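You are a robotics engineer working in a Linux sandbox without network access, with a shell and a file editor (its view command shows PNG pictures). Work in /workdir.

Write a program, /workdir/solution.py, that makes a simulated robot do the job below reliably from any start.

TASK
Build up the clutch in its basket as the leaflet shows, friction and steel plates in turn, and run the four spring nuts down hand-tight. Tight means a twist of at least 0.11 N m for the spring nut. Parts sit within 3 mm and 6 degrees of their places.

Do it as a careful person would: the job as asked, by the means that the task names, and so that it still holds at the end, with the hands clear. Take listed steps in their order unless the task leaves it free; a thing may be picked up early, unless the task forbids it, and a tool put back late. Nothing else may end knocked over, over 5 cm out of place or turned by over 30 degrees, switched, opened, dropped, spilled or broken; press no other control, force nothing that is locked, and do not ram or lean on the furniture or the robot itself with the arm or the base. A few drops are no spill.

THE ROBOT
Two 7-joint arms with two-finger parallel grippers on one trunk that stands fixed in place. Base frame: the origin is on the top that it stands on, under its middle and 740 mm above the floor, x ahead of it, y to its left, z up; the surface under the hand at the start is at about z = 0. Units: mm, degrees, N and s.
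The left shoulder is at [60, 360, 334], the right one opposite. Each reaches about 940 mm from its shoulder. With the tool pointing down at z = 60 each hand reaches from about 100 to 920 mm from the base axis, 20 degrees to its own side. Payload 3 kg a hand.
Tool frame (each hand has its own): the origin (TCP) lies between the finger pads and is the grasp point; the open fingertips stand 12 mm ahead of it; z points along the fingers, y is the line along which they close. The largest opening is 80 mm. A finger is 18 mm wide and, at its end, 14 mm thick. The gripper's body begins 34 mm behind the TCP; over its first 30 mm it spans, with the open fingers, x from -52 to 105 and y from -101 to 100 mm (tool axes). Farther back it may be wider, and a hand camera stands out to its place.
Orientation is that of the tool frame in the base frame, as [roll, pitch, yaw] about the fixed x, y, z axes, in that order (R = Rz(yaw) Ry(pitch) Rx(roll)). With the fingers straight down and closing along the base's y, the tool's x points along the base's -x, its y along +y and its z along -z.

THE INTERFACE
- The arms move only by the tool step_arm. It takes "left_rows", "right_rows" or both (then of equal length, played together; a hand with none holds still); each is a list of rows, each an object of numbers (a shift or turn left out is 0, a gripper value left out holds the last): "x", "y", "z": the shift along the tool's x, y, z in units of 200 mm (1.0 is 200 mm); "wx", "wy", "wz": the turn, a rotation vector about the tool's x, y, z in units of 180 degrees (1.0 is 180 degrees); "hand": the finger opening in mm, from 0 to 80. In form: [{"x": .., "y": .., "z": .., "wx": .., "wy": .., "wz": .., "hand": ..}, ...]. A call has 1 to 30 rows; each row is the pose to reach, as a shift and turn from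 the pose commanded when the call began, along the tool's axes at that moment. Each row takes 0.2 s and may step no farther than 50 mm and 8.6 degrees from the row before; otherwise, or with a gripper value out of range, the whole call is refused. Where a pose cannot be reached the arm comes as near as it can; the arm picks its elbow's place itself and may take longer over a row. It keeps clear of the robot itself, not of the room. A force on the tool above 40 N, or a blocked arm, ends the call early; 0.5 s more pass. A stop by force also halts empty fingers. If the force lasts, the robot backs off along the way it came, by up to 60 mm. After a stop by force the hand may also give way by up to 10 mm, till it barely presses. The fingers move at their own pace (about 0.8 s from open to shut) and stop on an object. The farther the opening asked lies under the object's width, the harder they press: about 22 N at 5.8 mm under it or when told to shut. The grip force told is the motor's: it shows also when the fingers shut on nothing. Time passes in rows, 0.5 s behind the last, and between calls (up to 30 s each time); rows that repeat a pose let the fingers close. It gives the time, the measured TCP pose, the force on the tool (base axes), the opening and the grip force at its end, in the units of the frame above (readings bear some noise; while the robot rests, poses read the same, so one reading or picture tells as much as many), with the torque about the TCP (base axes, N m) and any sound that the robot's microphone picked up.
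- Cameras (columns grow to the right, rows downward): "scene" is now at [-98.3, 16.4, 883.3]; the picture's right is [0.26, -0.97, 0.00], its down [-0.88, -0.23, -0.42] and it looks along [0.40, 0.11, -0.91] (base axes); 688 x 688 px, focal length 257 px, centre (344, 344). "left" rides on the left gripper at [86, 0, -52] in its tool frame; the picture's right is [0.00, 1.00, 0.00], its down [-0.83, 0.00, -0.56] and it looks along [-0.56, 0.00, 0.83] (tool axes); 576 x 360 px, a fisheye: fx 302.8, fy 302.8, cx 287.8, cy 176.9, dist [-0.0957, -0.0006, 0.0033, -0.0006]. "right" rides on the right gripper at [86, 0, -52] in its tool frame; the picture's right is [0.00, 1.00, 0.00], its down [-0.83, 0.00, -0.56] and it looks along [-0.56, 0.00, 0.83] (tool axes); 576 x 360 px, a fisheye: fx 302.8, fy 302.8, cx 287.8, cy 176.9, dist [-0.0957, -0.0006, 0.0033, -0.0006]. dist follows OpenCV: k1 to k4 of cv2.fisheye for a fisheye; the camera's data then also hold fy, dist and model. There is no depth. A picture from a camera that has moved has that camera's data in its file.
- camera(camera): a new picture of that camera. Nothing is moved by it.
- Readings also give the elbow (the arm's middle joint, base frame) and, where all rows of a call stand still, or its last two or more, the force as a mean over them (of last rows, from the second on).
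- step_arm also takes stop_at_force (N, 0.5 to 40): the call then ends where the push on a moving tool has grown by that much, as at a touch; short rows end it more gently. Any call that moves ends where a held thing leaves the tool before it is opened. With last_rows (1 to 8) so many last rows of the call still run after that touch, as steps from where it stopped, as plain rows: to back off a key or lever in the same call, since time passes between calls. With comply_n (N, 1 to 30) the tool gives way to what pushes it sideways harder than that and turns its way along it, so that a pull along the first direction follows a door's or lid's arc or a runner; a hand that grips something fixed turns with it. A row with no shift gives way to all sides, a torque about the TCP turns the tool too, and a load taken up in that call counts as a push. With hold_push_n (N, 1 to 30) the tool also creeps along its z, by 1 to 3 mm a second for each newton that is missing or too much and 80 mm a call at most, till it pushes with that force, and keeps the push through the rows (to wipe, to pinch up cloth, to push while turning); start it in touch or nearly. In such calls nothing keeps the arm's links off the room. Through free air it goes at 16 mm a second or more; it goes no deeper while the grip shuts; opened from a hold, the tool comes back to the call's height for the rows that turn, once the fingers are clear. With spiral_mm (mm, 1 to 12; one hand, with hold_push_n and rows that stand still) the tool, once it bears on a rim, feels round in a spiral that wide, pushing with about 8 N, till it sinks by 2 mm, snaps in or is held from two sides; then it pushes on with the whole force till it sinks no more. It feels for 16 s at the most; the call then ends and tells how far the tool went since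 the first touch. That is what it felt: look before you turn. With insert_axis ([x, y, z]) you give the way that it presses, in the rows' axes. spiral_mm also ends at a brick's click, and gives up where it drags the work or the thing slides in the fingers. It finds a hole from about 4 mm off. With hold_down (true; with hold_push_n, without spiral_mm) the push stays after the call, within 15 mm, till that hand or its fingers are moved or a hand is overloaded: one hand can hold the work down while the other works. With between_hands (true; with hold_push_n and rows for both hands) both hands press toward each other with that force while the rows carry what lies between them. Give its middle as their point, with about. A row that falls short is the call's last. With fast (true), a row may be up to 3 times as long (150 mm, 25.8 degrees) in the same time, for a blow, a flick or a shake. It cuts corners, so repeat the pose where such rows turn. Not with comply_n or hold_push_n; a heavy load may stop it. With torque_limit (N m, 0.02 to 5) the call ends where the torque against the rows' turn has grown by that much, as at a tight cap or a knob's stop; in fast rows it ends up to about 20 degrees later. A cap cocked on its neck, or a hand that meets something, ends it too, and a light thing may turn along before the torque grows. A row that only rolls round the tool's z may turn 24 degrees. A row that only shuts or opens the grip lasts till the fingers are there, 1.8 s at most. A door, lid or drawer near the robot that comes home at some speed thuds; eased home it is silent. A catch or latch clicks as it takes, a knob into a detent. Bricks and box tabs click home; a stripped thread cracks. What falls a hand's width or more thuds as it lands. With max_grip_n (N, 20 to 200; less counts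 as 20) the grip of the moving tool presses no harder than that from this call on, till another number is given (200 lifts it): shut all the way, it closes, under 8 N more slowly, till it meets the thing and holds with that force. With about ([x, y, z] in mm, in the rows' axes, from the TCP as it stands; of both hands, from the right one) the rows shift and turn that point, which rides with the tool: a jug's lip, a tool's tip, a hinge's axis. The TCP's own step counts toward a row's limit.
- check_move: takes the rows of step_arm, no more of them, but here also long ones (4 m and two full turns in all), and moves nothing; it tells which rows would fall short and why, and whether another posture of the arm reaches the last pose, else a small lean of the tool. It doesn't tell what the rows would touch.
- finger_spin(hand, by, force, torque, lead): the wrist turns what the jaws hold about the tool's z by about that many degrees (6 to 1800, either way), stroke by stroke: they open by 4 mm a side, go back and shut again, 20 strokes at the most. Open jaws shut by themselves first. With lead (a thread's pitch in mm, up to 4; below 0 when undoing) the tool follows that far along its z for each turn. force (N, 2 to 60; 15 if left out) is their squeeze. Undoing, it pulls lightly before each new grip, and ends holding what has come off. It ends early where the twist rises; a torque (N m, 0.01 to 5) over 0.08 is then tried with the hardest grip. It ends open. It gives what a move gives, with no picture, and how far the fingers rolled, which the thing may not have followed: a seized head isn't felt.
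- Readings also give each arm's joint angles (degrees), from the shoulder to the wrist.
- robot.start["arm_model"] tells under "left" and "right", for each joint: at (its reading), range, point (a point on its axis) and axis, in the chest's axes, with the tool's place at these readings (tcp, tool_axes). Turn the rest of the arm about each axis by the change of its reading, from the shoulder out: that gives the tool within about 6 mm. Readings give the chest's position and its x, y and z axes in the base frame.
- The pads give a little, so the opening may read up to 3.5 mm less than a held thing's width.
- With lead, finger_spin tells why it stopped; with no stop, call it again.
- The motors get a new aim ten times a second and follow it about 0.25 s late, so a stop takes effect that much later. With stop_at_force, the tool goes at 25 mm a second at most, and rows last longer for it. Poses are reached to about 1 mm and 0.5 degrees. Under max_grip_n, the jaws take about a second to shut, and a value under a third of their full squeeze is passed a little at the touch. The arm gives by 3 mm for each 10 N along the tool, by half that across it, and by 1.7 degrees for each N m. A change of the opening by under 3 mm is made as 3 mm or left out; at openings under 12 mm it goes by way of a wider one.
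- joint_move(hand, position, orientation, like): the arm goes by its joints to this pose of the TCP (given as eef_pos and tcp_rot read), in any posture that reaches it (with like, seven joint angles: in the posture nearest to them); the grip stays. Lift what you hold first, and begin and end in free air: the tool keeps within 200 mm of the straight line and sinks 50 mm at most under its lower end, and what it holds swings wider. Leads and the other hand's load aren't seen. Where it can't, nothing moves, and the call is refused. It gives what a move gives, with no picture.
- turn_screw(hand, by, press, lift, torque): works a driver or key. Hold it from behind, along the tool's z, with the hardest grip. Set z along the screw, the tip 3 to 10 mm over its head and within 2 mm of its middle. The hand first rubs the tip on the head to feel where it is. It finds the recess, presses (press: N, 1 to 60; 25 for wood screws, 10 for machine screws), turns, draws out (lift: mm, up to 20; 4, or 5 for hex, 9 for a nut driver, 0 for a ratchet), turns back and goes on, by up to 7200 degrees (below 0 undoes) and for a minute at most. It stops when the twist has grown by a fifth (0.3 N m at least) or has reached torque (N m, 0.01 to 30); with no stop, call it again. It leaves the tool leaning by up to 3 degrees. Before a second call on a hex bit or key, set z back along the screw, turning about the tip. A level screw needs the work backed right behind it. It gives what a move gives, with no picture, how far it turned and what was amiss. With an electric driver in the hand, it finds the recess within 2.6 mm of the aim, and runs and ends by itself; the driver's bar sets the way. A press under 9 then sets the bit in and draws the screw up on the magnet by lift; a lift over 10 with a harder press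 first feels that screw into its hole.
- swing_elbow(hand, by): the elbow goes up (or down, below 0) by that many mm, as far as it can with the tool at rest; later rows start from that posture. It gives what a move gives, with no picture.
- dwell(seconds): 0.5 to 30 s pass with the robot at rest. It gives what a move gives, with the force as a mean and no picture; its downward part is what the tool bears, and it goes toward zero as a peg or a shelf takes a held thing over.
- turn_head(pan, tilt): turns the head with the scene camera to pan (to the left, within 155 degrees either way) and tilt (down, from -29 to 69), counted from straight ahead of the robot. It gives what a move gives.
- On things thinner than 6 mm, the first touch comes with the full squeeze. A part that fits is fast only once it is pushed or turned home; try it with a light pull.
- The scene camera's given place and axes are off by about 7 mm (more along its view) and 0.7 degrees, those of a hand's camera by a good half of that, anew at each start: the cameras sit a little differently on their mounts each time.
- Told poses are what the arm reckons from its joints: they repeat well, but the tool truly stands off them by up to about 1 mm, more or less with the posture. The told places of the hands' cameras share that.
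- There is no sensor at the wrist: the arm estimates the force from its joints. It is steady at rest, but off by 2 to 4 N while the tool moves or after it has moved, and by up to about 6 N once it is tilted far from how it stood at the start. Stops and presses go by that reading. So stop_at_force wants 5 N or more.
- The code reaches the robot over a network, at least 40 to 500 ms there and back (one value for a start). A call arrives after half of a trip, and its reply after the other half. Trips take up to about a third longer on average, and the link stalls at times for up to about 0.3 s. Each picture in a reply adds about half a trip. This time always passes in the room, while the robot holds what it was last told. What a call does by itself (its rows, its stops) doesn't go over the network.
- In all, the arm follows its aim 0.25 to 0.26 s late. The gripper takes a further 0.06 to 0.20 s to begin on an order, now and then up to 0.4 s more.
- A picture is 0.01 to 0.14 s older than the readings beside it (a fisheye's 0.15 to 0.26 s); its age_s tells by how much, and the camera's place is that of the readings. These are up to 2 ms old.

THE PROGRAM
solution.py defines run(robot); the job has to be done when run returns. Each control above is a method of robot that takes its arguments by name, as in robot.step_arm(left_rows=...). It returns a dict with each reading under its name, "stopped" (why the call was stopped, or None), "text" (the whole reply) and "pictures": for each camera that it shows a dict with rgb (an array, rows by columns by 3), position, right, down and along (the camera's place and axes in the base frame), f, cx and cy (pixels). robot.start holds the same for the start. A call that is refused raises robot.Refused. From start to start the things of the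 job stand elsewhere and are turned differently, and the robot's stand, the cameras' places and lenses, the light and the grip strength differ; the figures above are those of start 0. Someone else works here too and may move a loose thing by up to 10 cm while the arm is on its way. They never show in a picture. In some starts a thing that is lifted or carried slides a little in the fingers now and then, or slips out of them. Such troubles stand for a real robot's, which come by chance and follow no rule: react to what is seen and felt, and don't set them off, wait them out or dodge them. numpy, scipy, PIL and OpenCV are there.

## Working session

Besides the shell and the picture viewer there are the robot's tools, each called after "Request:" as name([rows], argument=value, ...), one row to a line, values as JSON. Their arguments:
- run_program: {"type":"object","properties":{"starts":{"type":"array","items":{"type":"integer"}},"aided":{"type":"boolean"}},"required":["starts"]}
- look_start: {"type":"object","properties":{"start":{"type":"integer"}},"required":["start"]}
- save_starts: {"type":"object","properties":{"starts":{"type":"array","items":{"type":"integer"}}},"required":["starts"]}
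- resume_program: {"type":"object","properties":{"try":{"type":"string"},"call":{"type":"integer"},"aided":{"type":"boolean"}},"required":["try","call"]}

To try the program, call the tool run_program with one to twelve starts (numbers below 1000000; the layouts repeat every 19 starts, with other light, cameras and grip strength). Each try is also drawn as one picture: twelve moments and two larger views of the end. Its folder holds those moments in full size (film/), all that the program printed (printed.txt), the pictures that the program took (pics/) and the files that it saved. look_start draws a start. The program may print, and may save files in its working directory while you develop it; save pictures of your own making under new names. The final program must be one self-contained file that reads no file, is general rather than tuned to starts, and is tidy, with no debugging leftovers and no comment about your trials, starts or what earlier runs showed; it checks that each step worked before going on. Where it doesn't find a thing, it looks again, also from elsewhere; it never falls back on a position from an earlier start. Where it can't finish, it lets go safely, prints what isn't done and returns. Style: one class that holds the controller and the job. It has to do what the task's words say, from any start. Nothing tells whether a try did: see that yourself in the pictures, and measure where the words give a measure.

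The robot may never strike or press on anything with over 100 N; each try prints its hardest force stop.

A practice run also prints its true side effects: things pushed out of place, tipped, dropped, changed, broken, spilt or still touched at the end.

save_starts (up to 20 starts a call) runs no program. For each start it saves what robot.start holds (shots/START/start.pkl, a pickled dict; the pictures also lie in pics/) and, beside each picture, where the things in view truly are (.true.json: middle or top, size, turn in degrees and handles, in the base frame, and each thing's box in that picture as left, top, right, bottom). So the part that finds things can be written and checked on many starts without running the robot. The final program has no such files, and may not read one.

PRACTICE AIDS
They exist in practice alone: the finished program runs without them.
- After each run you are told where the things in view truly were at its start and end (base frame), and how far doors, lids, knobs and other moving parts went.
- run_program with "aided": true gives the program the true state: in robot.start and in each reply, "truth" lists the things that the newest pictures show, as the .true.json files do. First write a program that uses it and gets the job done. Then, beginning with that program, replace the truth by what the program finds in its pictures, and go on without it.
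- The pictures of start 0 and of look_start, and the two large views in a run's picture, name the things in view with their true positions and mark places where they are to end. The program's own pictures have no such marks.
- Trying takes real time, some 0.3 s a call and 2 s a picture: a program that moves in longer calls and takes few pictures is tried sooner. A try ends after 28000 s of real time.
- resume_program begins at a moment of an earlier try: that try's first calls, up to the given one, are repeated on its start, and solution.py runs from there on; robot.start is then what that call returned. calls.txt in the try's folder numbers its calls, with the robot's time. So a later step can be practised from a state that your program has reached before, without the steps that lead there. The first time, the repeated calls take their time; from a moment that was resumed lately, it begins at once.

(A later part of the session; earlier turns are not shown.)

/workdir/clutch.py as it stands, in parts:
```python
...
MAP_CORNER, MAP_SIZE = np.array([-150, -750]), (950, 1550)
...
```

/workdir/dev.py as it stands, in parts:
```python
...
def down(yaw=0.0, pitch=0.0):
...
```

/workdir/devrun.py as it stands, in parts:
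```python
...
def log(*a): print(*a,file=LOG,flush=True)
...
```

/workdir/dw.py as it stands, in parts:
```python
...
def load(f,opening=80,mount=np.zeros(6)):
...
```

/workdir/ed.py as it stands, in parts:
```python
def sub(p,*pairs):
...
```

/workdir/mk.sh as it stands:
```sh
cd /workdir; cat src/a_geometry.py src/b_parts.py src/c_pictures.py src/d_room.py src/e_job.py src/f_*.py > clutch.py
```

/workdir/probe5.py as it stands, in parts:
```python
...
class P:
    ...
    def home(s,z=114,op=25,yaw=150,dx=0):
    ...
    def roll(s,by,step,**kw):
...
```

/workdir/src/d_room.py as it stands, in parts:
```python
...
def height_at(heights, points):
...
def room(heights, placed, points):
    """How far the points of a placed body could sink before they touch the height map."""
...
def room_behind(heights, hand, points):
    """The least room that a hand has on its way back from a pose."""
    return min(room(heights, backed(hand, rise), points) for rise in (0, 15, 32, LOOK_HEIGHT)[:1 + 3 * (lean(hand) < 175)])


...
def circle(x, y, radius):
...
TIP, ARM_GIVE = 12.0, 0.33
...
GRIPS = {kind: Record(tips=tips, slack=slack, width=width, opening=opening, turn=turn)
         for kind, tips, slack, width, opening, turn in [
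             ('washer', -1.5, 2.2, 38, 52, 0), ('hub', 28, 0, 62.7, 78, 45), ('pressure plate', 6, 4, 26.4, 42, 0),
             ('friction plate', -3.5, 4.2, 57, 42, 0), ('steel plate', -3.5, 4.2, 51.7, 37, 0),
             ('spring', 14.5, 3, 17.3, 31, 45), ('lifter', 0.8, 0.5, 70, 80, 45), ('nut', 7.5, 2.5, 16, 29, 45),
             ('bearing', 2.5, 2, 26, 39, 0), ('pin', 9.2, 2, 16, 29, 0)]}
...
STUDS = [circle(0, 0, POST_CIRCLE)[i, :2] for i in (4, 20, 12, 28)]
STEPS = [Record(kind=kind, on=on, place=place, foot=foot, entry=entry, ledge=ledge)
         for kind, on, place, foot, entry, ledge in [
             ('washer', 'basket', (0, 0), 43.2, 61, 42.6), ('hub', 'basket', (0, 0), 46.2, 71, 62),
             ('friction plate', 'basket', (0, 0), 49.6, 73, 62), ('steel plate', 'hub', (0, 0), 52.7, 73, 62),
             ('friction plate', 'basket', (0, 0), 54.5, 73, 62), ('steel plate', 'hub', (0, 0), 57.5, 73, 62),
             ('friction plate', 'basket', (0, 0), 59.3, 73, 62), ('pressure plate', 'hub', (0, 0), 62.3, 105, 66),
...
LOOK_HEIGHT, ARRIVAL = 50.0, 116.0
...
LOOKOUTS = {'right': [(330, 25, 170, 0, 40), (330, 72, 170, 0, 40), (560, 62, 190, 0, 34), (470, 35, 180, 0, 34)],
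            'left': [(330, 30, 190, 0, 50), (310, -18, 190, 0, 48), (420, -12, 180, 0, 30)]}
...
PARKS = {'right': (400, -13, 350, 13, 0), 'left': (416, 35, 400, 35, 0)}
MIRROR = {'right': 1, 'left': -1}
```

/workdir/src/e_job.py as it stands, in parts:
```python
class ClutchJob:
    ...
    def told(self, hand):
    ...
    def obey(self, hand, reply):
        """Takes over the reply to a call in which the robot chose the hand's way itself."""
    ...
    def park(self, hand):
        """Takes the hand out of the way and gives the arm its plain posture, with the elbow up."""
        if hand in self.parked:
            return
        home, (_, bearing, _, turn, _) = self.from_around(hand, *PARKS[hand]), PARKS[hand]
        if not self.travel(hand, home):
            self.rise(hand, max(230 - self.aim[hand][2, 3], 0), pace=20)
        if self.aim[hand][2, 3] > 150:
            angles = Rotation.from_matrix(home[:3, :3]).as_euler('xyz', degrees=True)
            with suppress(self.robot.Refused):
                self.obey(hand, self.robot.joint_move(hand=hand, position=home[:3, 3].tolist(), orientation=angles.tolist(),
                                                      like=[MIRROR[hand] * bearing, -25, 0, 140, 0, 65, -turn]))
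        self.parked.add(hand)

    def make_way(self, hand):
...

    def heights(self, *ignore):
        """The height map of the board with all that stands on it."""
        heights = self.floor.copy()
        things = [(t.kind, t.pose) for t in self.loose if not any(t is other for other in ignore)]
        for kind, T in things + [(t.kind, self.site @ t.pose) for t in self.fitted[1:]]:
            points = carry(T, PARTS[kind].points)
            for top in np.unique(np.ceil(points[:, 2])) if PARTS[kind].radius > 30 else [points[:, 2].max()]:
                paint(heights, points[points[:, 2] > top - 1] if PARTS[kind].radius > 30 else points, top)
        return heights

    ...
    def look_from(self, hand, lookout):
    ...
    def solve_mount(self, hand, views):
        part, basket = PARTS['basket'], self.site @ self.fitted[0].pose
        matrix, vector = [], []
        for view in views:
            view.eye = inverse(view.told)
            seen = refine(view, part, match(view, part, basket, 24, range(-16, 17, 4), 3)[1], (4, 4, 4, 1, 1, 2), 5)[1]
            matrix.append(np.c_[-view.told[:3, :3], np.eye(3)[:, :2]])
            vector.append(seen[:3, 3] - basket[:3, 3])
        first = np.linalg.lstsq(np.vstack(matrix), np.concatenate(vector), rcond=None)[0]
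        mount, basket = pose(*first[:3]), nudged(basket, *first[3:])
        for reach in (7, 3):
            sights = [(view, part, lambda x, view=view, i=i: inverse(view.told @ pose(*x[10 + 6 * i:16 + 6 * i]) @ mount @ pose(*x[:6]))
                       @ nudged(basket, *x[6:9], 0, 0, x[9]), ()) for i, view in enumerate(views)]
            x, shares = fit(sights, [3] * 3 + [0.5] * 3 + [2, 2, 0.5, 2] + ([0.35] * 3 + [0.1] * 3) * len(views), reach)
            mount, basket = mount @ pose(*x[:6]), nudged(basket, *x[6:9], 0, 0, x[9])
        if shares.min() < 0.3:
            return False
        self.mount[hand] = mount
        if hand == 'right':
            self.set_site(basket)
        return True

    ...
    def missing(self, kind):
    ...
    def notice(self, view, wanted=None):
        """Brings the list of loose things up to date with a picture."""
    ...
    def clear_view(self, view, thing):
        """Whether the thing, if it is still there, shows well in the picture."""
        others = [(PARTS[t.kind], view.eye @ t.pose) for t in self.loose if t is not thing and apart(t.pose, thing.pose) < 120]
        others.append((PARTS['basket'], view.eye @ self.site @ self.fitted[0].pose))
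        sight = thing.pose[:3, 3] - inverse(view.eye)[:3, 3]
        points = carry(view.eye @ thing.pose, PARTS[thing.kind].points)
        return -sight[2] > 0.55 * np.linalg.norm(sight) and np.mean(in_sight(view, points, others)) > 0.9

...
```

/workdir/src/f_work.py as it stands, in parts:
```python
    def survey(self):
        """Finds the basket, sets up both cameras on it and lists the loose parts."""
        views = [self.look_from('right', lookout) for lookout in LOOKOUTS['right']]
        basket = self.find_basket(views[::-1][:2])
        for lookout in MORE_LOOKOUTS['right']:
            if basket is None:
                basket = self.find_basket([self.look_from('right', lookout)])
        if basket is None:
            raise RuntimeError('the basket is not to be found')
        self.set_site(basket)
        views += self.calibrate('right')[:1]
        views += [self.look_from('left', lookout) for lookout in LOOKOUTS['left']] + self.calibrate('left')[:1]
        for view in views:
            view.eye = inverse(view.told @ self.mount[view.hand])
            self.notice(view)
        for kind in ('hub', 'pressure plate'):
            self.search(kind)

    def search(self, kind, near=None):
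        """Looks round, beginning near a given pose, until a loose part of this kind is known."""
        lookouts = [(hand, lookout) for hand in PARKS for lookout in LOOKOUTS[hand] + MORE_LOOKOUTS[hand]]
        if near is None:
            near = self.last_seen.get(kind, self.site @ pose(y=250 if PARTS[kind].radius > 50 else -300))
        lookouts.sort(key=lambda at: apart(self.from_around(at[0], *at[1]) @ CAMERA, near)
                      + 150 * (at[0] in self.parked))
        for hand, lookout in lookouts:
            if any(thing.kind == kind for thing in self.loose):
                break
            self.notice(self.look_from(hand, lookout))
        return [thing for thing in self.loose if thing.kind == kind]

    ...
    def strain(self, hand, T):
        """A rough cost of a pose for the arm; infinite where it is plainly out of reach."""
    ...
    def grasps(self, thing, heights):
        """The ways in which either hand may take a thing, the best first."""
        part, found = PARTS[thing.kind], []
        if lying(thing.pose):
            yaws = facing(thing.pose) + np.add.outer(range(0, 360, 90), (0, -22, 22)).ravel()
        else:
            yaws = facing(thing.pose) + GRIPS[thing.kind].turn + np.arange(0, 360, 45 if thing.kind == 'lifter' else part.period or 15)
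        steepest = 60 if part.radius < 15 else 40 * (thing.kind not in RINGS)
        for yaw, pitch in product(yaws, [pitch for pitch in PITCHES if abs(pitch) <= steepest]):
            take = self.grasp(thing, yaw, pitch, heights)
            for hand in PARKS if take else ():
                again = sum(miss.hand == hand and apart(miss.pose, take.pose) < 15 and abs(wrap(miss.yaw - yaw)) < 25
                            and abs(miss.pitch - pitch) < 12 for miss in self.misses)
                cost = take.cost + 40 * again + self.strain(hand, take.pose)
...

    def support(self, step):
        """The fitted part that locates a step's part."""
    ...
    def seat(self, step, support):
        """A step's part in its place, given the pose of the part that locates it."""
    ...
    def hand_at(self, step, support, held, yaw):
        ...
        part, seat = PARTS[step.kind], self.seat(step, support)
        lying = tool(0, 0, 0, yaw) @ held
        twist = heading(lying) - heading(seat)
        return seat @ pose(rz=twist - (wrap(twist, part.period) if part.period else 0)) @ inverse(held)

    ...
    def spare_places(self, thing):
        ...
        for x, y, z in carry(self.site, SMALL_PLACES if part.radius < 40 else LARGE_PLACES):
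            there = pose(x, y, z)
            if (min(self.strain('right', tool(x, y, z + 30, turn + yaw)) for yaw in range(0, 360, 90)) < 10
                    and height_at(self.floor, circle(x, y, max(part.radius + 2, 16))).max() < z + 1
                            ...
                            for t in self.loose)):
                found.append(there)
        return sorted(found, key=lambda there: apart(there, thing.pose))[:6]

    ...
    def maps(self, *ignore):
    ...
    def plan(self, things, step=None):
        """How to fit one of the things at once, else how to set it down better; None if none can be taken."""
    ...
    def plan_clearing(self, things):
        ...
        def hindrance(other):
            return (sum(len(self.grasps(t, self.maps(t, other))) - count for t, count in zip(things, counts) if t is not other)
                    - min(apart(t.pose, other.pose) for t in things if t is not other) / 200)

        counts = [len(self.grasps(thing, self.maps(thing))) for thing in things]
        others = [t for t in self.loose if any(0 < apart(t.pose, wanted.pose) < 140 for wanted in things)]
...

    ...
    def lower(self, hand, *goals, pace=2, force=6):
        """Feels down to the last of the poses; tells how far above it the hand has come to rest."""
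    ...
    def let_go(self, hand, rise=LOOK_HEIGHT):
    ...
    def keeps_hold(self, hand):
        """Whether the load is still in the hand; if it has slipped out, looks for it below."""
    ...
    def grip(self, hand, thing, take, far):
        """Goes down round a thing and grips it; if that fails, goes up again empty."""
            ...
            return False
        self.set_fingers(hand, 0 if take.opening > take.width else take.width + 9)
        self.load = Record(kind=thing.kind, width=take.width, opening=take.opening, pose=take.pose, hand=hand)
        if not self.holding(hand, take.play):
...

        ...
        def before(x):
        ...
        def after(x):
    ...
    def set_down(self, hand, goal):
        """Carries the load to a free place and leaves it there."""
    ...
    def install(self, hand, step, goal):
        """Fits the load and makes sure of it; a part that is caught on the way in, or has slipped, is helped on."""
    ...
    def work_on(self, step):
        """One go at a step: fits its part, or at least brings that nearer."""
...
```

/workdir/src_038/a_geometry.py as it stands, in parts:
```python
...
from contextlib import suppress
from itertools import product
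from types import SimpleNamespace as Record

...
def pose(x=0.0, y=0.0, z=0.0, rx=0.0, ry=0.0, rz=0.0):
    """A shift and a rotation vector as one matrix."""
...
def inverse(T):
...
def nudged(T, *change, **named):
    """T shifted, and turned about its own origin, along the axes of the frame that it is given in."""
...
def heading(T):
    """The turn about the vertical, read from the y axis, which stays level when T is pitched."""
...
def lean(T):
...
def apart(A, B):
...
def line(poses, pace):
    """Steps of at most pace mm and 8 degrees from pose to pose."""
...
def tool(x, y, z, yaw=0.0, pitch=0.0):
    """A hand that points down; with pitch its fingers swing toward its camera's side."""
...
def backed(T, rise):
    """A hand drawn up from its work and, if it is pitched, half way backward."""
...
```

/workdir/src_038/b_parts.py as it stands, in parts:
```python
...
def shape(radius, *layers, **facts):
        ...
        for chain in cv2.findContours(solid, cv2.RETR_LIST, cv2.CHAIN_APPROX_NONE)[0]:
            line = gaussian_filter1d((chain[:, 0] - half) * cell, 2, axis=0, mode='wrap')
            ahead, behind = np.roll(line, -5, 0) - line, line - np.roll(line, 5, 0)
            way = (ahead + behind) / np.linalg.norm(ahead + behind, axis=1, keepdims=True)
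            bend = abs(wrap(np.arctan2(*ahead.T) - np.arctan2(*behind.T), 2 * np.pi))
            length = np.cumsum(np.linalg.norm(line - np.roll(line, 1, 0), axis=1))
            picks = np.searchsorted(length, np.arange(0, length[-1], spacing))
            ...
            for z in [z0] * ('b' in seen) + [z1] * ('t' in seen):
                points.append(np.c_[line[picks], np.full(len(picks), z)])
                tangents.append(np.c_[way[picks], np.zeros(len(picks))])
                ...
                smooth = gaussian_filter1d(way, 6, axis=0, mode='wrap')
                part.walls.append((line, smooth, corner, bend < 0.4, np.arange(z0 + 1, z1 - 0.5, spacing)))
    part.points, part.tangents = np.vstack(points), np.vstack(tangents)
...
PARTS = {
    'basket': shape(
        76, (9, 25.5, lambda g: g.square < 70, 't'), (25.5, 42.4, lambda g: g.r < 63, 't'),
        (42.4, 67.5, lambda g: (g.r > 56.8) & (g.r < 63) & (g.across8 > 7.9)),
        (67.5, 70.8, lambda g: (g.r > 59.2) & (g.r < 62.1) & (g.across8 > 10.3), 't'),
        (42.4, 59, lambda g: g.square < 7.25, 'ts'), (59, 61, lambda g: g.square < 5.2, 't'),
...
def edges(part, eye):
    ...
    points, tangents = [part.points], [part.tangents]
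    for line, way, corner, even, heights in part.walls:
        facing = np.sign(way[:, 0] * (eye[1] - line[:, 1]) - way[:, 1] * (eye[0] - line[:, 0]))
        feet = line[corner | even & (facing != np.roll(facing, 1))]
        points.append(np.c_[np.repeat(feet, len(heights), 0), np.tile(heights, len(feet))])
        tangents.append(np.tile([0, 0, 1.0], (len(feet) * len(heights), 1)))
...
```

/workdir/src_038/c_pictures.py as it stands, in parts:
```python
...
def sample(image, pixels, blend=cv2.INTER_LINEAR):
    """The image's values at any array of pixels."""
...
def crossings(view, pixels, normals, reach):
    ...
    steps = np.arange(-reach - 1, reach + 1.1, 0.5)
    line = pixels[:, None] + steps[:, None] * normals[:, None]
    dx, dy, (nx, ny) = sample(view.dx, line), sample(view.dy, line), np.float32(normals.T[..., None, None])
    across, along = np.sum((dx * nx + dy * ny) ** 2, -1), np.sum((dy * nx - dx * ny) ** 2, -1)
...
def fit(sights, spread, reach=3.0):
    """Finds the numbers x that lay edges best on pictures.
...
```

```bash
cd /workdir; sed -n 271,520p src/f_work.py; cat devrun.py mkdev.sh probe7.py x5.py
```

```text
        def before(x):
            return hand @ nudged(held, *x[:6])

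        def after(x):
            return nudged(centring @ held, x[0] + x[6], x[7], x[2], x[3], x[4], x[5] + x[8])

        x, _ = fit([(far, part, lambda x: far.eye @ before(x), ()), (near, part, lambda x: near.eye @ hand @ after(x), ())],
                   (1.5, 1.5, 0.7, 0.4, 0.4, 1.5, 0.2 + 0.5 * (part.radius > 30), 0.5, 2))
        return after(x)

    def has_slid(self, view):
        """Whether the picture shows that the load has slid down or twisted in the fingers; if so, books its new hold."""
        part, hand = PARTS[self.load.kind], self.told(view.hand)
        tries = [match(view, part, nudged(hand @ self.load.held, rz=twist), 1.5, np.arange(-14, 1))
                 for twist in ((-6, -3, 0, 3, 6) if part.period else (0,))]
        share, T = refine(view, part, max(tries, key=lambda found: found[0])[1], (0.7, 0.7, 1.5, 2.5, 2.5, 2), 3.5)
        slid = share > refine(view, part, hand @ self.load.held, HOLD_SPREAD, 3.5)[0] + 0.08
        if slid:
            self.load.held = inverse(hand) @ T
        return slid

    def set_down(self, hand, goal):
        """Carries the load to a free place and leaves it there."""
        kind = self.load.kind
        if not self.bring(hand, backed(goal, 20)):
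            return
        gap = self.lower(hand, nudged(goal, 0, 0, -0.5))
        if not self.keeps_hold(hand) or gap > 2 and not self.state['stopped']:
            return
        thing = Record(kind=kind, pose=self.told(hand) @ self.load.held, share=0, range=0)
        thing.votes = np.array([0.15 * (way[:3, 2] @ thing.pose[:3, 2] > 0.9) for way in ways(kind)])
        self.load.opening += 8 * (PARTS[kind].radius < 10)
        self.let_go(hand)
        self.last_seen[kind] = thing.pose
        self.loose.append(thing)
        self.notice(self.look(hand), thing)

    def sight_assembly(self, view, kind, placed, spread):
        """Fits one part and the assembly to a picture; brings the assembly up to date, gives the part's share and pose."""
        site = self.seen_site[view.hand]
        guides = [thing for thing in self.fitted if any(thing.kind == step.on for step in STEPS)]
        solids = [(PARTS[t.kind], view.eye @ site @ t.pose, t) for t in self.fitted] + [(PARTS[kind], view.eye @ placed, None)]

        def shifted(x):
            return nudged(site, *x[6:9], 0, 0, x[9])

        def moved(x, i):
            return nudged(guides[i].pose, *x[10 + 3 * i:12 + 3 * i], 0, 0, 0, x[12 + 3 * i])

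        def sight(kind, thing, where):
            return view, PARTS[kind], lambda x: view.eye @ where(x), [(p, T) for p, T, t in solids if t is not thing]

        sights = [sight(kind, None, lambda x: nudged(placed, *x[:6]))]
        sights += [sight(t.kind, t, lambda x, i=i: shifted(x) @ moved(x, i)) for i, t in enumerate(guides)]
        x, shares = fit(sights, [*spread, 1.5, 1.5, 0.4, 0.7] + [0.01] * 3 + [0.2, 0.2, 0.5] * (len(guides) - 1), 3.5)
        self.seen_site[view.hand] = shifted(x)
        for i, thing in enumerate(guides):
            thing.pose = moved(x, i)
        return Record(pose=nudged(placed, *x[:6]), share=shares[0], shares=shares)

    def insert(self, hand, step, goal):
        """Brings the load over its place, lines it up by eye and feels it in; tells whether it is down."""
        yaw, hover = heading(goal), step.entry + 4 - step.foot
        if not self.bring(hand, nudged(goal, 0, 0, ARRIVAL - step.foot)):
            return False
        for _ in range(3):
            self.move(hand, nudged(goal, 0, 0, hover), pace=5, stop_at_force=6, rest=1)
            if not self.keeps_hold(hand):
                return False
            view = self.look(hand)
            if self.has_slid(view) and step.kind == 'nut':
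                break
            seen = self.sight_assembly(view, step.kind, self.told(hand) @ self.load.held, HOLD_SPREAD)
            self.load.held = inverse(self.told(hand)) @ seen.pose
            goal = self.hand_at(step, self.seen_site[hand] @ self.support(step).pose, self.load.held, yaw)
            # Where the fingertips would come down on the assembly, they stop short and the part drops the rest.
            rest = max(step.ledge + TIP + 1.5 - goal[2, 3], THREAD_LENGTH * (step.kind == 'nut'), 0)
            push = 2.5 * (rest == 0 or step.kind == 'nut')
            bottom = nudged(goal, 0, 0, rest - push)
            gap = self.lower(hand, nudged(goal, 0, 0, hover - 1.5), bottom, force=8) - push
            if gap > 1.8 and self.holding(hand):
                gap = self.lower(hand, bottom, pace=1, force=13) - push
            if gap > 1.8 and self.holding(hand):
                self.press(hand, [self.aim[hand]] * 3, 8, spiral_mm=2.5)
                gap = self.told(hand)[2, 3] - goal[2, 3] - rest
            if gap <= 1.8:
                if gap < -0.8 and not push:
                    self.rise(hand, 1.3)
                return True
        self.move(hand, nudged(goal, 0, 0, ARRIVAL - step.foot), pace=8)
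        return False

    def straddle(self, hand, goal):
        """Sets the open fingers straight round a nut again, from above if they have drifted off it."""
        if apart(self.aim[hand], goal) > 4 or self.width(hand) < GRIPS['nut'].width:
            self.rise(hand, 20, pace=6)
            self.move(hand, nudged(goal, 0, 0, 20), opening=26, rest=3)
        self.lower(hand, goal)

    def tighten(self, hand, step):
        """Runs the nut down till it has resisted twice and pulls it up with the hardest grip; tells if it resisted."""
        hub = self.seen_site[hand] @ self.support(step).pose
        (x, y, _), z, stops = self.seat(step, hub)[:3, 3], step.ledge + TIP + 3.5, 0
        for _ in range(10):
            if stops < 2:
                self.obey(hand, self.robot.finger_spin(hand=hand, by=720, torque=NUT_TORQUE, lead=THREAD_PITCH))
                stops += 'twist' in (self.state['stopped'] or '')
                self.straddle(hand, tool(x, y, z, heading(self.aim[hand])))
        self.obey(hand, self.robot.finger_spin(hand=hand, by=150, force=60, torque=2 * NUT_TORQUE))
        self.straddle(hand, tool(x, y, z, heading(self.aim[hand])))
        if not stops:
            return False
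        # For the last stroke one fingertip bears on the lifter's boss, which takes load off the nut.
        outward = np.degrees(np.arctan2(y - hub[1, 3], x - hub[0, 3]))
        yaw = min(outward + 90, outward - 90, key=lambda yaw: self.strain(hand, tool(x, y, z, yaw)))
        first, last = tool(x, y, z - 2, yaw + 40), tool(x, y, z - 2, yaw - 40)
        if self.move(hand, *self.arc(hand, self.aim[hand], nudged(first, 0, 0, 2), 35), first, opening=25, rest=1):
            self.set_fingers(hand, 0)
            self.press(hand, [first] * 4 + [last], 18)
        return True

    def sits(self, view, step):
        """Whether the picture shows the step's part in its place; if so, books it as fitted."""
        seat = self.seat(step, self.seen_site[view.hand] @ self.support(step).pose)
        seen = self.sight_assembly(view, step.kind, seat, (0.8, 0.8, 1.5, 1.5, 1.5, 2))
        there, seat = inverse(self.seen_site[view.hand]) @ seen.pose, self.seat(step, self.support(step).pose)
        high, least = there[2, 3] - seat[2, 3], -1.1 if PARTS[step.kind].radius > 55 else -2
        if seen.share < 0.27 or apart(there, seat) > 2.5 or lean(there) > 4.5 or not least < high < 1.8:
            return False
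        self.fitted.append(Record(kind=step.kind, pose=pose(*there[:2, 3], seat[2, 3], rz=heading(there))))
        return True

    def perched(self, view, step):
        """The step's part, if the picture shows it caught above its place (a nut: anywhere on its stud)."""
        part, site, least = PARTS[step.kind], self.seen_site[view.hand], -2 if step.kind == 'nut' else 1.5
        seat = self.seat(step, site @ self.support(step).pose)
        heights = np.arange(least, step.entry + 4 - step.foot, 2)
        tries = sorted((match(view, part, seat @ way, 6, heights) for way in ways(step.kind) if lean(way) < 1),
                       key=lambda found: -found[0])
        others = [(PARTS[t.kind], site @ t.pose) for t in self.fitted]
        share, T = max((refine(view, part, T, (1.5, 1.5, 2, 5, 5, 4), 4, others) for _, T in tries[:3]),
                       key=lambda found: found[0])
        high = T[2, 3] - seat[2, 3]
        return Record(kind=step.kind, pose=T, share=share, high=high) if share > 0.3 and high > least else None

    def settle(self, hand, step, goal):
        """Lays the open fingertips on a caught plate and twists it to and fro till it drops."""
        top = nudged(goal, 0, 0, step.foot + PARTS[step.kind].height + TIP - goal[2, 3])
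        self.move(hand, nudged(top, 0, 0, 30), opening=80, pace=10, rest=1)
        self.lower(hand, top)
        for turn in (12, -24, 12):
            self.press(hand, [nudged(self.aim[hand], rz=turn)] * 4, 6)
        self.move(hand, nudged(top, 0, 0, 30), pace=8)

    def take_again(self, hand, step, goal, thing, view):
        """Grips a part that is caught above its place as it was held before, tilted with it."""
        part, grip = PARTS[step.kind], GRIPS[step.kind]
        level = pose(*thing.pose[:3, 3], rz=heading(thing.pose))
        twist = wrap(heading(level) + grip.turn - heading(goal), part.period) if part.period and grip.turn else 0
        height = level[2, 3] - part.height / 2 + grip.tips + grip.slack / 2 + TIP
        take = Record(pose=thing.pose @ inverse(level) @ tool(*level[:2, 3], height, heading(goal) + twist),
                      width=grip.width, play=3, opening=grip.opening)
        self.move(hand, nudged(take.pose, 0, 0, 20), opening=take.opening, pace=10, rest=1)
        return height - TIP > step.ledge and self.grip(hand, thing, take, view)

    def install(self, hand, step, goal):
        """Fits the load and makes sure of it; a part that is caught on the way in, or has slipped, is helped on."""
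        on_thread = False
        for _ in range(4):
            firm = step.kind != 'nut'
            if self.load is not None and (on_thread or self.insert(hand, step, goal)):
                firm = firm or self.tighten(hand, step)
                self.let_go(hand, max(135 - self.aim[hand][2, 3], 30))
            if self.load is not None:
                return
            for height, turn in ((135, 0), (150, 35), (150, -35)):
                self.travel(hand, nudged(goal, 0, 0, max(height - goal[2, 3], 30), 0, 0, turn))
                view = self.look(hand)
                if firm and self.sits(view, step):
                    return
                self.notice(view)
                thing = self.perched(view, step)
                if thing is not None:
                    break
            else:
                return
            on_thread = step.kind == 'nut' and thing.high < THREAD_LENGTH + 1.5
            if not self.take_again(hand, step, goal, thing, view) and step.kind in RINGS:
                self.settle(hand, step, goal)
        raise RuntimeError(f'the {step.kind} will not go into its place')

    # ------------------------------------------------------------ the job

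    def work_on(self, step):
        """One go at a step: fits its part, or at least brings that nearer."""
        things = self.search(step.kind)
        if not things:
            raise RuntimeError(f'no {step.kind} is to be found')
        plan = self.plan(things, step) or self.plan_clearing(things)
        if plan is None:
            raise RuntimeError(f'no {step.kind} can be taken')
        if not self.pick(plan):
            return
        if plan.aim == 'fit':
            self.install(plan.hand, step, plan.goal)
        else:
            self.set_down(plan.hand, plan.goal)
        if self.keeps_hold(plan.hand):
            self.set_down(plan.hand, self.load.pose)
        if self.load is not None:
            raise RuntimeError(f'the {self.load.kind} cannot be put down')

    def build(self):
        if self.site is None:
            self.survey()
        while len(self.fitted) <= len(STEPS):
            done = len(self.fitted)
            for _ in range(24):
                if len(self.fitted) == done:
                    self.work_on(STEPS[done - 1])
            if len(self.fitted) == done:
                raise RuntimeError(f'the {STEPS[done - 1].kind} could not be fitted')

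    def run(self):
        try:
            self.build()
            print('The clutch is built up and its nuts are tight.')
        except (RuntimeError, self.robot.Refused) as trouble:
            print(f'Not finished: {trouble}. Still to fit:', ', '.join(s.kind for s in STEPS[max(len(self.fitted) - 1, 0):]))
        if self.load is not None:
            hand = self.load.hand
            self.lower(hand, nudged(self.aim[hand], 0, 0, TIP - self.aim[hand][2, 3]), pace=4)
            self.let_go(hand)
        for hand in PARKS:
            self.park(hand)


def run(robot):
    ClutchJob(robot).run()
"""Development wrapper: traces the job into log.txt, pickles its state, resumes from a pickle."""
import sys,os,pickle,time,traceback,resource,json
sys.path.insert(0,'/workdir')
import numpy as np
import clutch
from clutch import *
cv2.setNumThreads(1)
np.set_printoptions(precision=2,suppress=True,linewidth=220)
LOG=None
def log(*a): print(*a,file=LOG,flush=True)
NAMES={'thrust washer':'washer','clutch hub':'hub','lifter plate':'lifter','clutch spring':'spring','release bearing':'bearing','push pin':'pin','spring nut':'nut'}
def short(v):
    if isinstance(v,np.ndarray) and v.shape==(4,4):
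        if v[2,2]<-0.3 and abs(v[2,1])<0.3: return '<%.1f %.1f %.1f yaw %.1f tilt %.1f>'%(*v[:3,3],heading(v),180-lean(v))
        return '<%.2f %.2f %.2f yaw %.1f lean %.1f ax %.2f %.2f>'%(*v[:3,3],heading(v),lean(v),*v[:2,2])
    if isinstance(v,Record):
        if hasattr(v,'rgb'): return 'view%s'%getattr(v,'n','')
        if hasattr(v,'slabs'): return 'part'
        return '{'+' '.join('%s=%s'%(k,short(x)) for k,x in vars(v).items() if k not in('body','votes','place','entry','on','play','opening','yaw'))+'}'
    if isinstance(v,(list,tuple)): return '['+', '.join(map(short,v))+']' if len(v)<7 else '[..%d]'%len(v)
    if isinstance(v,np.ndarray) and v.size>20: return 'array'
    if isinstance(v,(float,np.floating)): return '%.2f'%v
    return str(v)
class Spy:
    def __init__(s,robot,n=0): s.r=robot; s.start=robot.start; s.Refused=robot.Refused; s.n=n; s.truth=[]; s.t=0
    def __getattr__(s,name):
        def call(**kw):
            s.n+=1
            try: r=getattr(s.r,name)(**kw)
            except s.Refused as e: log('   #%d'%s.n,name,'REFUSED',e); raise
            s.t=r.get('time_s',s.t)
            if r.get('truth'): s.truth=r['truth']
            h='left' if 'left_rows' in kw or kw.get('hand')=='left' else 'right'
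            extra={k:v for k,v in r.items() if not k.startswith(('left_','right_','chest','head','text','time','pict','stopped','truth')) and 'joints allow' not in k and k!='stops so far'}
            if name=='check_move':
                if 'every row' not in r['text']: log('   #%d check'%s.n,str(extra)[:330])
            elif name=='finger_spin': log('   #%d t%.0f'%(s.n,s.t),'spin',r[h+'_eef_pos'],r[h+'_tcp_rot'],'F',r[h+'_contact_force'],'M',r[h+'_wrist_torque'],'w',r[h+'_grip_width'],r['stopped'],extra)
            elif name!='camera' and (r['stopped'] or extra or name!='step_arm' or len(kw)>1 or (len(kw[h+'_rows'])==1 and 'hand' in kw[h+'_rows'][0])):
                log('   #%d t%.0f'%(s.n,s.t),name[:6],h[0],r[h+'_eef_pos'],'F',r[h+'_contact_force'],'M',r[h+'_wrist_torque'],'w',r[h+'_grip_width'],r[h+'_grip_force'],('aim '+short(s.job.aim[h])) if 0 else '',str(r['stopped'] or '').replace('the force on the tool changed by as much as was asked; the commanded pose now lies on the row\'s line, as far along as the tool got','FORCE')[:260],str(extra)[:300] if extra else '')
            return r
        return call
class Dev(ClutchJob):
    def look(s,hand):
        v=super().look(hand); v.n=s.robot.n
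        pickle.dump(dict(n=v.n,hand=hand,eye=v.eye,width=s.width(hand),tool=s.told(hand),mount=numbers(s.mount[hand]),position=v.position,truth=s.robot.truth,load=s.load and Record(**{k:x for k,x in vars(s.load).items() if k!='body'}),fitted=s.fitted,site=s.seen_site.get(hand),loose=s.loose),open('looks.pkl','ab'))
        return v
    def truth(s,kind,T):
        c=[t for t in s.robot.truth if NAMES.get(t['name'],t['name'])==kind]
        if c: t=min(c,key=lambda t:np.linalg.norm(t['centre']-T[:3,3])); log('      truth',kind,t['centre'],t['yaw'],t['tilt'])
    def work_on(s,step):
        pickle.dump({k:v for k,v in vars(s).items() if k not in('robot','state','floor') and not callable(v)},open('job_%d.pkl'%s.robot.n,'wb'))
        log('== step',len(s.fitted),step.kind,'call',s.robot.n,'t %.0f cpu %.0f'%(s.robot.t,time.process_time()))
        if len(s.fitted)>s.stop_after: raise RuntimeError('dev stop')
        return super().work_on(step)
    def notice(s,view,wanted=None):
        old=list(s.loose); super().notice(view,wanted)
        for t in s.loose:
            if t is wanted or not any(t is o for o in old): log('   seen' if t is wanted else '   new',short(view),short(t))
        for o in old:
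            if not any(t is o for t in s.loose): log('   gone',short(view),short(o))
        if wanted: s.truth(wanted.kind,wanted.pose)
    def sight_assembly(s,view,kind,placed,*a,**k):
        r=super().sight_assembly(view,kind,placed,*a,**k); S=s.seen_site[view.hand]
        log('   sight',short(view),'moved',np.round(numbers(inverse(pose(*placed[:3,3]))@r.pose@inverse(placed)@pose(*placed[:3,3])),1),short(r.pose),r.shares,'site %.1f %.1f %.1f %.1f'%(*S[:3,3],heading(S)),*['%s %.1f %.1f %.1f'%(t.kind,*t.pose[:2,3],wrap(heading(t.pose),90)) for t in s.fitted if t.kind in('hub','lifter')]); s.truth(kind,r.pose); return r
    def park(s,hand):
        if hand not in s.parked: log('   park',hand,np.round(s.state[hand+'_joint angles']))
        super().park(hand)
def traced(name):
    f=getattr(Dev,name)
    def g(s,*a,**k):
        r=f(s,*a,**k); log('  ',name,' '.join(short(x) for x in a if isinstance(x,str)),'->',short(r)); return r
    setattr(Dev,name,g)
for n in 'plan plan_clearing has_slid pick measure_hold insert solve_mount find_basket lower tighten sits perched take_again settle'.split():
    if hasattr(Dev,n): traced(n)
def run(robot,resume=None,stop_after=99,hook=None):
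    global LOG
    LOG=open('log.txt','w')
    j=Dev(Spy(robot,int(resume.split('_')[-1][:-4]) if resume else 0)) if not resume or 'arm_model' in robot.start else None
    if resume:
        j=Dev.__new__(Dev); vars(j).update(pickle.load(open('/workdir/runs/'+resume,'rb'))); j.robot=Spy(robot,int(resume.split('_')[-1][:-4])); j.floor=np.zeros(MAP_SIZE,np.float32)
        keep=j.fitted,j.seen_site; j.set_site(j.site); j.fitted,j.seen_site=keep
        j.state=robot.start if 'left_eef_pos' in robot.start else j.robot.dwell(seconds=0.5)
    j.stop_after=stop_after
    try: (hook or Dev.run)(j)
    except Exception: log(traceback.format_exc()); print(traceback.format_exc()[-700:])
    if getattr(j.robot,'truth',None): log('END',[(t['name'],t['centre'],t['yaw'],t['tilt']) for t in j.robot.truth])
    print('fitted',len(j.fitted)-1,'calls',j.robot.n,'t %.0f cpu %.0f mem %d'%(j.robot.t,time.process_time(),resource.getrusage(0).ru_maxrss/1024))
cd /workdir; sh mk.sh
python3 - <<'P'
a=open('clutch.py').read()
b=open('devrun.py').read().replace("sys.path.insert(0,'/workdir')\n","").replace("import clutch\nfrom clutch import *\n","")
open('solution.py','w').write(a+'\n\n'+b)
P
from devrun import *
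S=int(os.getcwd().split('start')[-1]); rng=np.random.default_rng(S)
def drop(j,step,d):
    for _ in range(8):
        things=j.search(step.kind); plan=j.plan(things,step) or j.plan_clearing(things)
        if not j.pick(plan): continue
        if plan.aim=='fit': break
        j.set_down(plan.hand,plan.goal)
    h=plan.hand; goal=nudged(plan.goal,0,0,ARRIVAL-step.foot); orig=j.rows; op=j.load.opening
    def rows(hand,path,opening=None):
        r=orig(hand,path,opening)
        for row,T in zip(r[hand+'_rows'],path):
            if apart(T,goal)<d: row['hand']=float(op)
        return r
    j.rows=rows; j.travel(h,goal); del j.rows
    j.load=None; j.move(h,nudged(j.aim[h],0,0,max(190-j.aim[h][2,3],10)),opening=80,pace=12,rest=1)
    return h
def pictures(j,tag,kind):
    d,b=j.around('right',j.site)[:2]; ns=[]
    for at in ((d,b,190,0,20),(d,b,180,-80,0),(d,b,180,70,0),(d,b,180,160,0)):
        v=j.look_from('right',at); ns.append(v.n)
        log('DROP',tag,v.n,[(t['centre'],t['yaw'],t['tilt']) for t in j.robot.truth if NAMES.get(t['name'],t['name'])==kind and np.hypot(*(np.array(t['centre'][:2])-j.site[:2,3]))<230])
def hook(j):
    j.survey()
    for i,k in ((0,S%12),(1,(S+5)%12)):
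        d=15+9*k; drop(j,STEPS[i],d); pictures(j,'%s d=%d'%(STEPS[i].kind,d),STEPS[i].kind)
        if i==0: j.fitted.append(Record(kind='washer',pose=j.seat(STEPS[0],j.fitted[0].pose)))
from u4 import *
from devrun import short
def resume(f,s):
    j=job_for(s); vars(j).update(pickle.load(open('runs/'+f,'rb'))); keep=j.fitted,j.seen_site; j.set_site(j.site); j.fitted,j.seen_site=keep
    j.make_way=lambda h:None; j.can_reach=lambda *a:True; return j
if __name__=='__main__':
  for f,s in (('025_start31/job_53.pkl',31),('025_start29/job_356.pkl',29),('025_start27/job_267.pkl',27),('025_start32/job_250.pkl',32),('025_start25/job_434.pkl',25)):
    j=resume(f,s); st=STEPS[len(j.fitted)-1]; th=[t for t in j.loose if t.kind==st.kind]; t0=time.process_time()
    print(f,st.kind,[t.pose[:2,3] for t in th])
    for t in th: print('   ',' '.join('%s%d/%d:%.0f'%(g.hand[0],wrap(g.yaw),g.pitch,g.cost) for g in j.grasps(t,j.maps(t))[:14]))
    print('  ',short(j.plan(th,st)).split('thing')[0],short(j.plan(th))[-260:]); print('  clearing',short(j.plan_clearing(th))[-260:],'%.1f'%(time.process_time()-t0))
```

```bash
cd /workdir; sh mk.sh; awk 'length>120{print FILENAME":"FNR": "length}' src/*.py; cat ed.py lg.sh; cp -r src src_041
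```

```text
src/d_room.py:39: 123
src/e_job.py:138: 124
src/e_job.py:220: 136
src/e_job.py:312: 127
src/f_work.py:84: 135
src/f_work.py:128: 123
src/f_work.py:181: 127
src/f_work.py:277: 124
src/f_work.py:282: 121
src/f_work.py:309: 123
src/f_work.py:312: 127
src/f_work.py:499: 125
def sub(p,*pairs):
    p='/workdir/'+p; s=open(p).read()
    for a,b in zip(pairs[::2],pairs[1::2]):
        if isinstance(a,tuple):
            i=s.index(a[0]); k=s.index(a[1],i); s=s[:i]+b+s[k:]
        else:
            assert s.count(a)==1,(s.count(a),a)
            s=s.replace(a,b)
    open(p,'w').write(s)
#!/bin/sh
# compact view of a log
grep -av "gather" $1/log.txt | sed -e 's/site=<[^>]*> //; s/ ax [-0-9. ]*>/>/g; s/thing={.*} aim/aim/; s/stopped in row [0-9]* ([a-z]* hand): //; s/{kind=//; s/ pose=/ /' | grep -av "step_a [lr] .* w [0-9. ]*$" | cut -c1-${2:-250}
```

```bash
cd /workdir; python3 - <<'P'
from ed import sub
sub('src/b_parts.py',
"""            line = gaussian_filter1d((chain[:, 0] - half) * cell, 2, axis=0, mode='wrap')
            ahead, behind = np.roll(line, -5, 0) - line, line - np.roll(line, 5, 0)
""","""            rim = gaussian_filter1d((chain[:, 0] - half) * cell, 2, axis=0, mode='wrap')
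            ahead, behind = np.roll(rim, -5, 0) - rim, rim - np.roll(rim, 5, 0)
""",
"np.linalg.norm(line - np.roll(line, 1, 0), axis=1)","np.linalg.norm(rim - np.roll(rim, 1, 0), axis=1)",
"np.c_[line[picks], np.full","np.c_[rim[picks], np.full",
"part.walls.append((line, smooth","part.walls.append((rim, smooth",
"""    for line, way, corner, even, heights in part.walls:
        facing = np.sign(way[:, 0] * (eye[1] - line[:, 1]) - way[:, 1] * (eye[0] - line[:, 0]))
        feet = line[corner | even & (facing != np.roll(facing, 1))]
""","""    for rim, way, corner, even, heights in part.walls:
        side = np.sign(way[:, 0] * (eye[1] - rim[:, 1]) - way[:, 1] * (eye[0] - rim[:, 0]))
        feet = rim[corner | even & (side != np.roll(side, 1))]
""")
sub('src/c_pictures.py',
"""    line = pixels[:, None] + steps[:, None] * normals[:, None]
    dx, dy, (nx, ny) = sample(view.dx, line), sample(view.dy, line), np""","""    probes = pixels[:, None] + steps[:, None] * normals[:, None]
    dx, dy, (nx, ny) = sample(view.dx, probes), sample(view.dy, probes), np""")
sub('src/d_room.py',
"""    return min(room(heights, backed(hand, rise), points) for rise in (0, 15, 32, LOOK_HEIGHT)[:1 + 3 * (lean(hand) < 175)])
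""","""    rises = (0, 15, 32, LOOK_HEIGHT) if lean(hand) < 175 else (0,)
    return min(room(heights, backed(hand, rise), points) for rise in rises)
""",
"foot=foot, entry=entry, ledge=ledge)\n         for kind, on, place, foot, entry","foot=low, entry=entry, ledge=ledge)\n         for kind, on, place, low, entry")
sub('src/e_job.py',
"""            angles = Rotation.from_matrix(home[:3, :3]).as_euler('xyz', degrees=True)
            with suppress(self.robot.Refused):
                self.obey(hand, self.robot.joint_move(hand=hand, position=home[:3, 3].tolist(), orientation=angles.tolist(),
                                                      like=[MIRROR[hand] * bearing, -25, 0, 140, 0, 65, -turn]))
""","""            angles = Rotation.from_matrix(home[:3, :3]).as_euler('xyz', degrees=True).tolist()
            with suppress(self.robot.Refused):
                self.obey(hand, self.robot.joint_move(hand=hand, position=home[:3, 3].tolist(), orientation=angles,
                                                      like=[MIRROR[hand] * bearing, -25, 0, 140, 0, 65, -turn]))
""",
("        for reach in (7, 3):\n","        if shares.min() < 0.3"),
"""
        def placed(x, i):
            \"\"\"x: the changes of the mount (6), of the basket (4) and of each picture's own pose (6 each).\"\"\"
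            camera = views[i].told @ pose(*x[10 + 6 * i:16 + 6 * i]) @ mount @ pose(*x[:6])
            return inverse(camera) @ nudged(basket, *x[6:9], 0, 0, x[9])

        spread = [3] * 3 + [0.5] * 3 + [2, 2, 0.5, 2] + ([0.35] * 3 + [0.1] * 3) * len(views)
        for reach in (7, 3):
            x, shares = fit([(view, part, partial(placed, i=i), ()) for i, view in enumerate(views)], spread, reach)
            mount, basket = mount @ pose(*x[:6]), nudged(basket, *x[6:9], 0, 0, x[9])
""",
"""        others = [(PARTS[t.kind], view.eye @ t.pose) for t in self.loose if t is not thing and apart(t.pose, thing.pose) < 120]
""","""        others = [(PARTS[t.kind], view.eye @ t.pose) for t in self.loose if 0 < apart(t.pose, thing.pose) < 120]
""")
sub('src/a_geometry.py',"from itertools import product\n","from functools import partial\nfrom itertools import product\n")
sub('src/f_work.py',
("        for view in views:\n            view.eye = inverse(view.told @ self.mount[view.hand])","    def search("),
"""        self.take_stock(views)

    def take_stock(self, views):
        \"\"\"Lists the loose parts afresh; the tall ones have to be known before a hand goes low.\"\"\"
        self.loose = []
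        for view in views:
            view.eye = inverse(view.told @ self.mount[view.hand])
            self.notice(view)
        for kind in ('hub', 'pressure plate'):
            if self.missing(kind) > 0:
                self.search(kind)

""",
"""    def search(self, kind, near=None):
        \"\"\"Looks round, beginning near a given pose, until a loose part of this kind is known.\"\"\"
""","""    def search(self, kind):
        \"\"\"Looks round, beginning where one was seen last, until a loose part of this kind is known.\"\"\"
""",
"""        if near is None:
            near = self.last_seen""","""        near = self.last_seen""",
"""            yaws = facing(thing.pose) + GRIPS[thing.kind].turn + np.arange(0, 360, 45 if thing.kind == 'lifter' else part.period or 15)
""","""            spacing = 45 if thing.kind == 'lifter' else part.period or 15
            yaws = facing(thing.pose) + GRIPS[thing.kind].turn + np.arange(0, 360, spacing)
""",
"""        lying = tool(0, 0, 0, yaw) @ held
        twist = heading(lying) - heading(seat)
""","""        twist = heading(tool(0, 0, 0, yaw) @ held) - heading(seat)
""",
("            there = pose(x, y, z)\n            if (min(self.strain","        return sorted(found, key=lambda there"),
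"""            there, margin = pose(x, y, z), max(part.radius + 12, 34)
            if (min(self.strain('right', tool(x, y, z + 30, turn + yaw)) for yaw in range(0, 360, 90)) < 10
                    and height_at(self.floor, circle(x, y, max(part.radius + 2, 16))).max() < z + 1
                    and all(apart(t.pose, there) > (30 if t is thing else PARTS[t.kind].radius + margin)
                            for t in self.loose)):
                found.append(there)
""",
("            return (sum(len(self.grasps(t, self.maps(t, other)))","        counts = "),
"""            gain = sum(len(self.grasps(t, self.maps(t, other))) - n for t, n in zip(things, counts) if t is not other)
            return gain - min(apart(t.pose, other.pose) for t in things if t is not other) / 200

""",
("        x, _ = fit([(far, part, lambda x: far.eye @ before(x)","    def has_slid"),
"""        sights = [(far, part, lambda x: far.eye @ before(x), ()),
                  (near, part, lambda x: near.eye @ hand @ after(x), ())]
        return after(fit(sights, (1.5, 1.5, 0.7, 0.4, 0.4, 1.5, 0.2 + 0.5 * (part.radius > 30), 0.5, 2))[0])

""",
"Whether the picture shows that the load has slid down or twisted in the fingers; if so, books its new hold.","Whether the picture shows the load slid down or twisted in the fingers; if so, books its new hold.",
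"Fits one part and the assembly to a picture; brings the assembly up to date, gives the part's share and pose.","Fits one part and the assembly to a picture; updates the assembly, gives the part's share and pose.",
"""        solids = [(PARTS[t.kind], view.eye @ site @ t.pose, t) for t in self.fitted] + [(PARTS[kind], view.eye @ placed, None)]
""","""        solids = [(PARTS[t.kind], view.eye @ site @ t.pose, t) for t in self.fitted]
        solids.append((PARTS[kind], view.eye @ placed, None))
""",
"return Record(pose=nudged(placed, *x[:6]), share=shares[0], shares=shares)","return Record(pose=nudged(placed, *x[:6]), share=shares[0])",
("        if self.keeps_hold(plan.hand):\n            self.set_down(plan.hand, self.load.pose)","def run(robot)"),
"""        self.put_back()

    def put_back(self):
        \"\"\"Empties the hand: what it still holds goes back to where it came from, or else straight down.\"\"\"
        if self.load is not None and self.keeps_hold(self.load.hand):
            with suppress(self.robot.Refused):
                self.set_down(self.load.hand, self.load.origin)
        if self.load is not None:
            hand, self.last_seen[self.load.kind] = self.load.hand, self.told(self.load.hand)
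            self.lower(hand, nudged(self.aim[hand], 0, 0, TIP - self.aim[hand][2, 3]), pace=4)
            self.let_go(hand)

    def start_afresh(self, step):
        \"\"\"After a setback: sees whether the step's part is at its place after all, and looks over the board again.\"\"\"
        grip, (x, y, _) = GRIPS[step.kind], self.seat(step, self.site @ self.support(step).pose)[:3, 3]
        goals = [tool(x, y, step.foot + grip.tips + TIP, heading(self.site) + grip.turn + yaw)
                 for yaw in range(0, 360, 90)]
        self.make_way('right')
        self.install('right', step, min(goals, key=partial(self.strain, 'right')))
        self.put_back()
        self.take_stock([self.look_from(hand, lookout) for hand in PARKS for lookout in LOOKOUTS[hand]])

    def to_do(self):
        return STEPS[max(len(self.fitted) - 1, 0):]

    def build(self):
        \"\"\"Works through the steps that are left.\"\"\"
        for step in self.to_do():
            for _ in range(16):
                if self.to_do()[:1] == [step]:
                    self.work_on(step)
            if self.to_do()[:1] == [step]:
                raise RuntimeError(f'the {step.kind} could not be fitted')

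    def run(self):
        surveyed = False
        for _ in range(4):
            try:
                if surveyed:
                    self.start_afresh(self.to_do()[0])
                else:
                    self.survey()
                surveyed = True
                self.build()
                break
            except (RuntimeError, self.robot.Refused) as trouble:
                print(f'Setback: {trouble}.')
                self.put_back()
        for hand in PARKS:
            self.park(hand)
        if self.to_do():
            print('Not finished. Still to fit:', ', '.join(step.kind for step in self.to_do()))
        else:
            print('The clutch is built up and its nuts are tight.')


""",
"opening=take.opening, pose=take.pose, hand=hand)","opening=take.opening, origin=take.pose, hand=hand)")
P
grep -n "len(self.fitted) - 1" src/*.py; grep -n "shares" devrun.py; sh mk.sh;  awk 'length>120{print FILENAME":"FNR": "length}' src/*.py
```

```text
src/e_job.py:271:        return sum(s.kind == kind for s in STEPS[len(self.fitted) - 1:]) - sum(t.kind == kind for t in self.loose)
src/e_job.py:290:            kinds = {s.kind for s in STEPS[len(self.fitted) - 1:] if (PARTS[s.kind].radius > 15) == large}
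src/f_work.py:507:        return STEPS[max(len(self.fitted) - 1, 0):]
64:        log('   sight',short(view),'moved',np.round(numbers(inverse(pose(*placed[:3,3]))@r.pose@inverse(placed)@pose(*placed[:3,3])),1),short(r.pose),r.shares,'site %.1f %.1f %.1f %.1f'%(*S[:3,3],heading(S)),*['%s %.1f %.1f %.1f'%(t.kind,*t.pose[:2,3],wrap(heading(t.pose),90)) for t in s.fitted if t.kind in('hub','lifter')]); s.truth(kind,r.pose); return r
```

```bash
cd /workdir; python3 --version; python3 - <<'P'
from ed import sub
sub('src/f_work.py',
("    def to_do(self):","    def run(self):"),
"""    def build(self):
        \"\"\"Works through the steps that are left.\"\"\"
        while steps := self.to_do():
            for _ in range(16):
                self.work_on(steps[0])
                if len(self.to_do()) < len(steps):
                    break
            else:
                raise RuntimeError(f'the {steps[0].kind} could not be fitted')

""")
sub('src/e_job.py',
"for s in STEPS[len(self.fitted) - 1:]) - sum","for s in self.to_do()) - sum",
"for s in STEPS[len(self.fitted) - 1:] if","for s in self.to_do() if",
"""    def heights(self, *ignore):""","""    def to_do(self):
        return STEPS[len(self.fitted[1:]):]

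    def heights(self, *ignore):""")
sub('devrun.py',"r.shares,","'[%.2f]'%r.share,",
"raise RuntimeError('dev stop')","raise KeyError('dev stop')",
"    def park(s,hand):","    def survey(s):\n        if not getattr(s,'resumed',0): super().survey()\n    def start_afresh(s,step):\n        log('== AFRESH',step.kind,s.robot.n); super().start_afresh(step)\n    def park(s,hand):",
"j.floor=np.zeros(MAP_SIZE,np.float32)\n","j.floor=np.zeros(MAP_SIZE,np.float32); j.resumed=1\n")
P
sh mkdev.sh; python3 -c "import solution"; grep -n "load.pose\|\.shares" src/*.py; tail -75 src/f_work.py
```

```text
Python 3.13.15
                self.settle(hand, step, goal)
        raise RuntimeError(f'the {step.kind} will not go into its place')

    # ------------------------------------------------------------ the job

    def work_on(self, step):
        """One go at a step: fits its part, or at least brings that nearer."""
        things = self.search(step.kind)
        if not things:
            raise RuntimeError(f'no {step.kind} is to be found')
        plan = self.plan(things, step) or self.plan_clearing(things)
        if plan is None:
            raise RuntimeError(f'no {step.kind} can be taken')
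        if not self.pick(plan):
            return
        if plan.aim == 'fit':
            self.install(plan.hand, step, plan.goal)
        else:
            self.set_down(plan.hand, plan.goal)
        self.put_back()

    def put_back(self):
        """Empties the hand: what it still holds goes back to where it came from, or else straight down."""
        if self.load is not None and self.keeps_hold(self.load.hand):
            with suppress(self.robot.Refused):
                self.set_down(self.load.hand, self.load.origin)
        if self.load is not None:
            hand, self.last_seen[self.load.kind] = self.load.hand, self.told(self.load.hand)
            self.lower(hand, nudged(self.aim[hand], 0, 0, TIP - self.aim[hand][2, 3]), pace=4)
            self.let_go(hand)

    def start_afresh(self, step):
        """After a setback: sees whether the step's part is at its place after all, and looks over the board again."""
        grip, (x, y, _) = GRIPS[step.kind], self.seat(step, self.site @ self.support(step).pose)[:3, 3]
        goals = [tool(x, y, step.foot + grip.tips + TIP, heading(self.site) + grip.turn + yaw)
                 for yaw in range(0, 360, 90)]
        self.make_way('right')
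        self.install('right', step, min(goals, key=partial(self.strain, 'right')))
        self.put_back()
        self.take_stock([self.look_from(hand, lookout) for hand in PARKS for lookout in LOOKOUTS[hand]])

    def build(self):
        """Works through the steps that are left."""
        while steps := self.to_do():
            for _ in range(16):
                self.work_on(steps[0])
                if len(self.to_do()) < len(steps):
                    break
            else:
                raise RuntimeError(f'the {steps[0].kind} could not be fitted')

    def run(self):
        surveyed = False
        for _ in range(4):
            try:
                if surveyed:
                    self.start_afresh(self.to_do()[0])
                else:
                    self.survey()
                surveyed = True
                self.build()
                break
            except (RuntimeError, self.robot.Refused) as trouble:
                print(f'Setback: {trouble}.')
                self.put_back()
        for hand in PARKS:
            self.park(hand)
        if self.to_do():
            print('Not finished. Still to fit:', ', '.join(step.kind for step in self.to_do()))
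        else:
            print('The clutch is built up and its nuts are tight.')


def run(robot):
    ClutchJob(robot).run()
```

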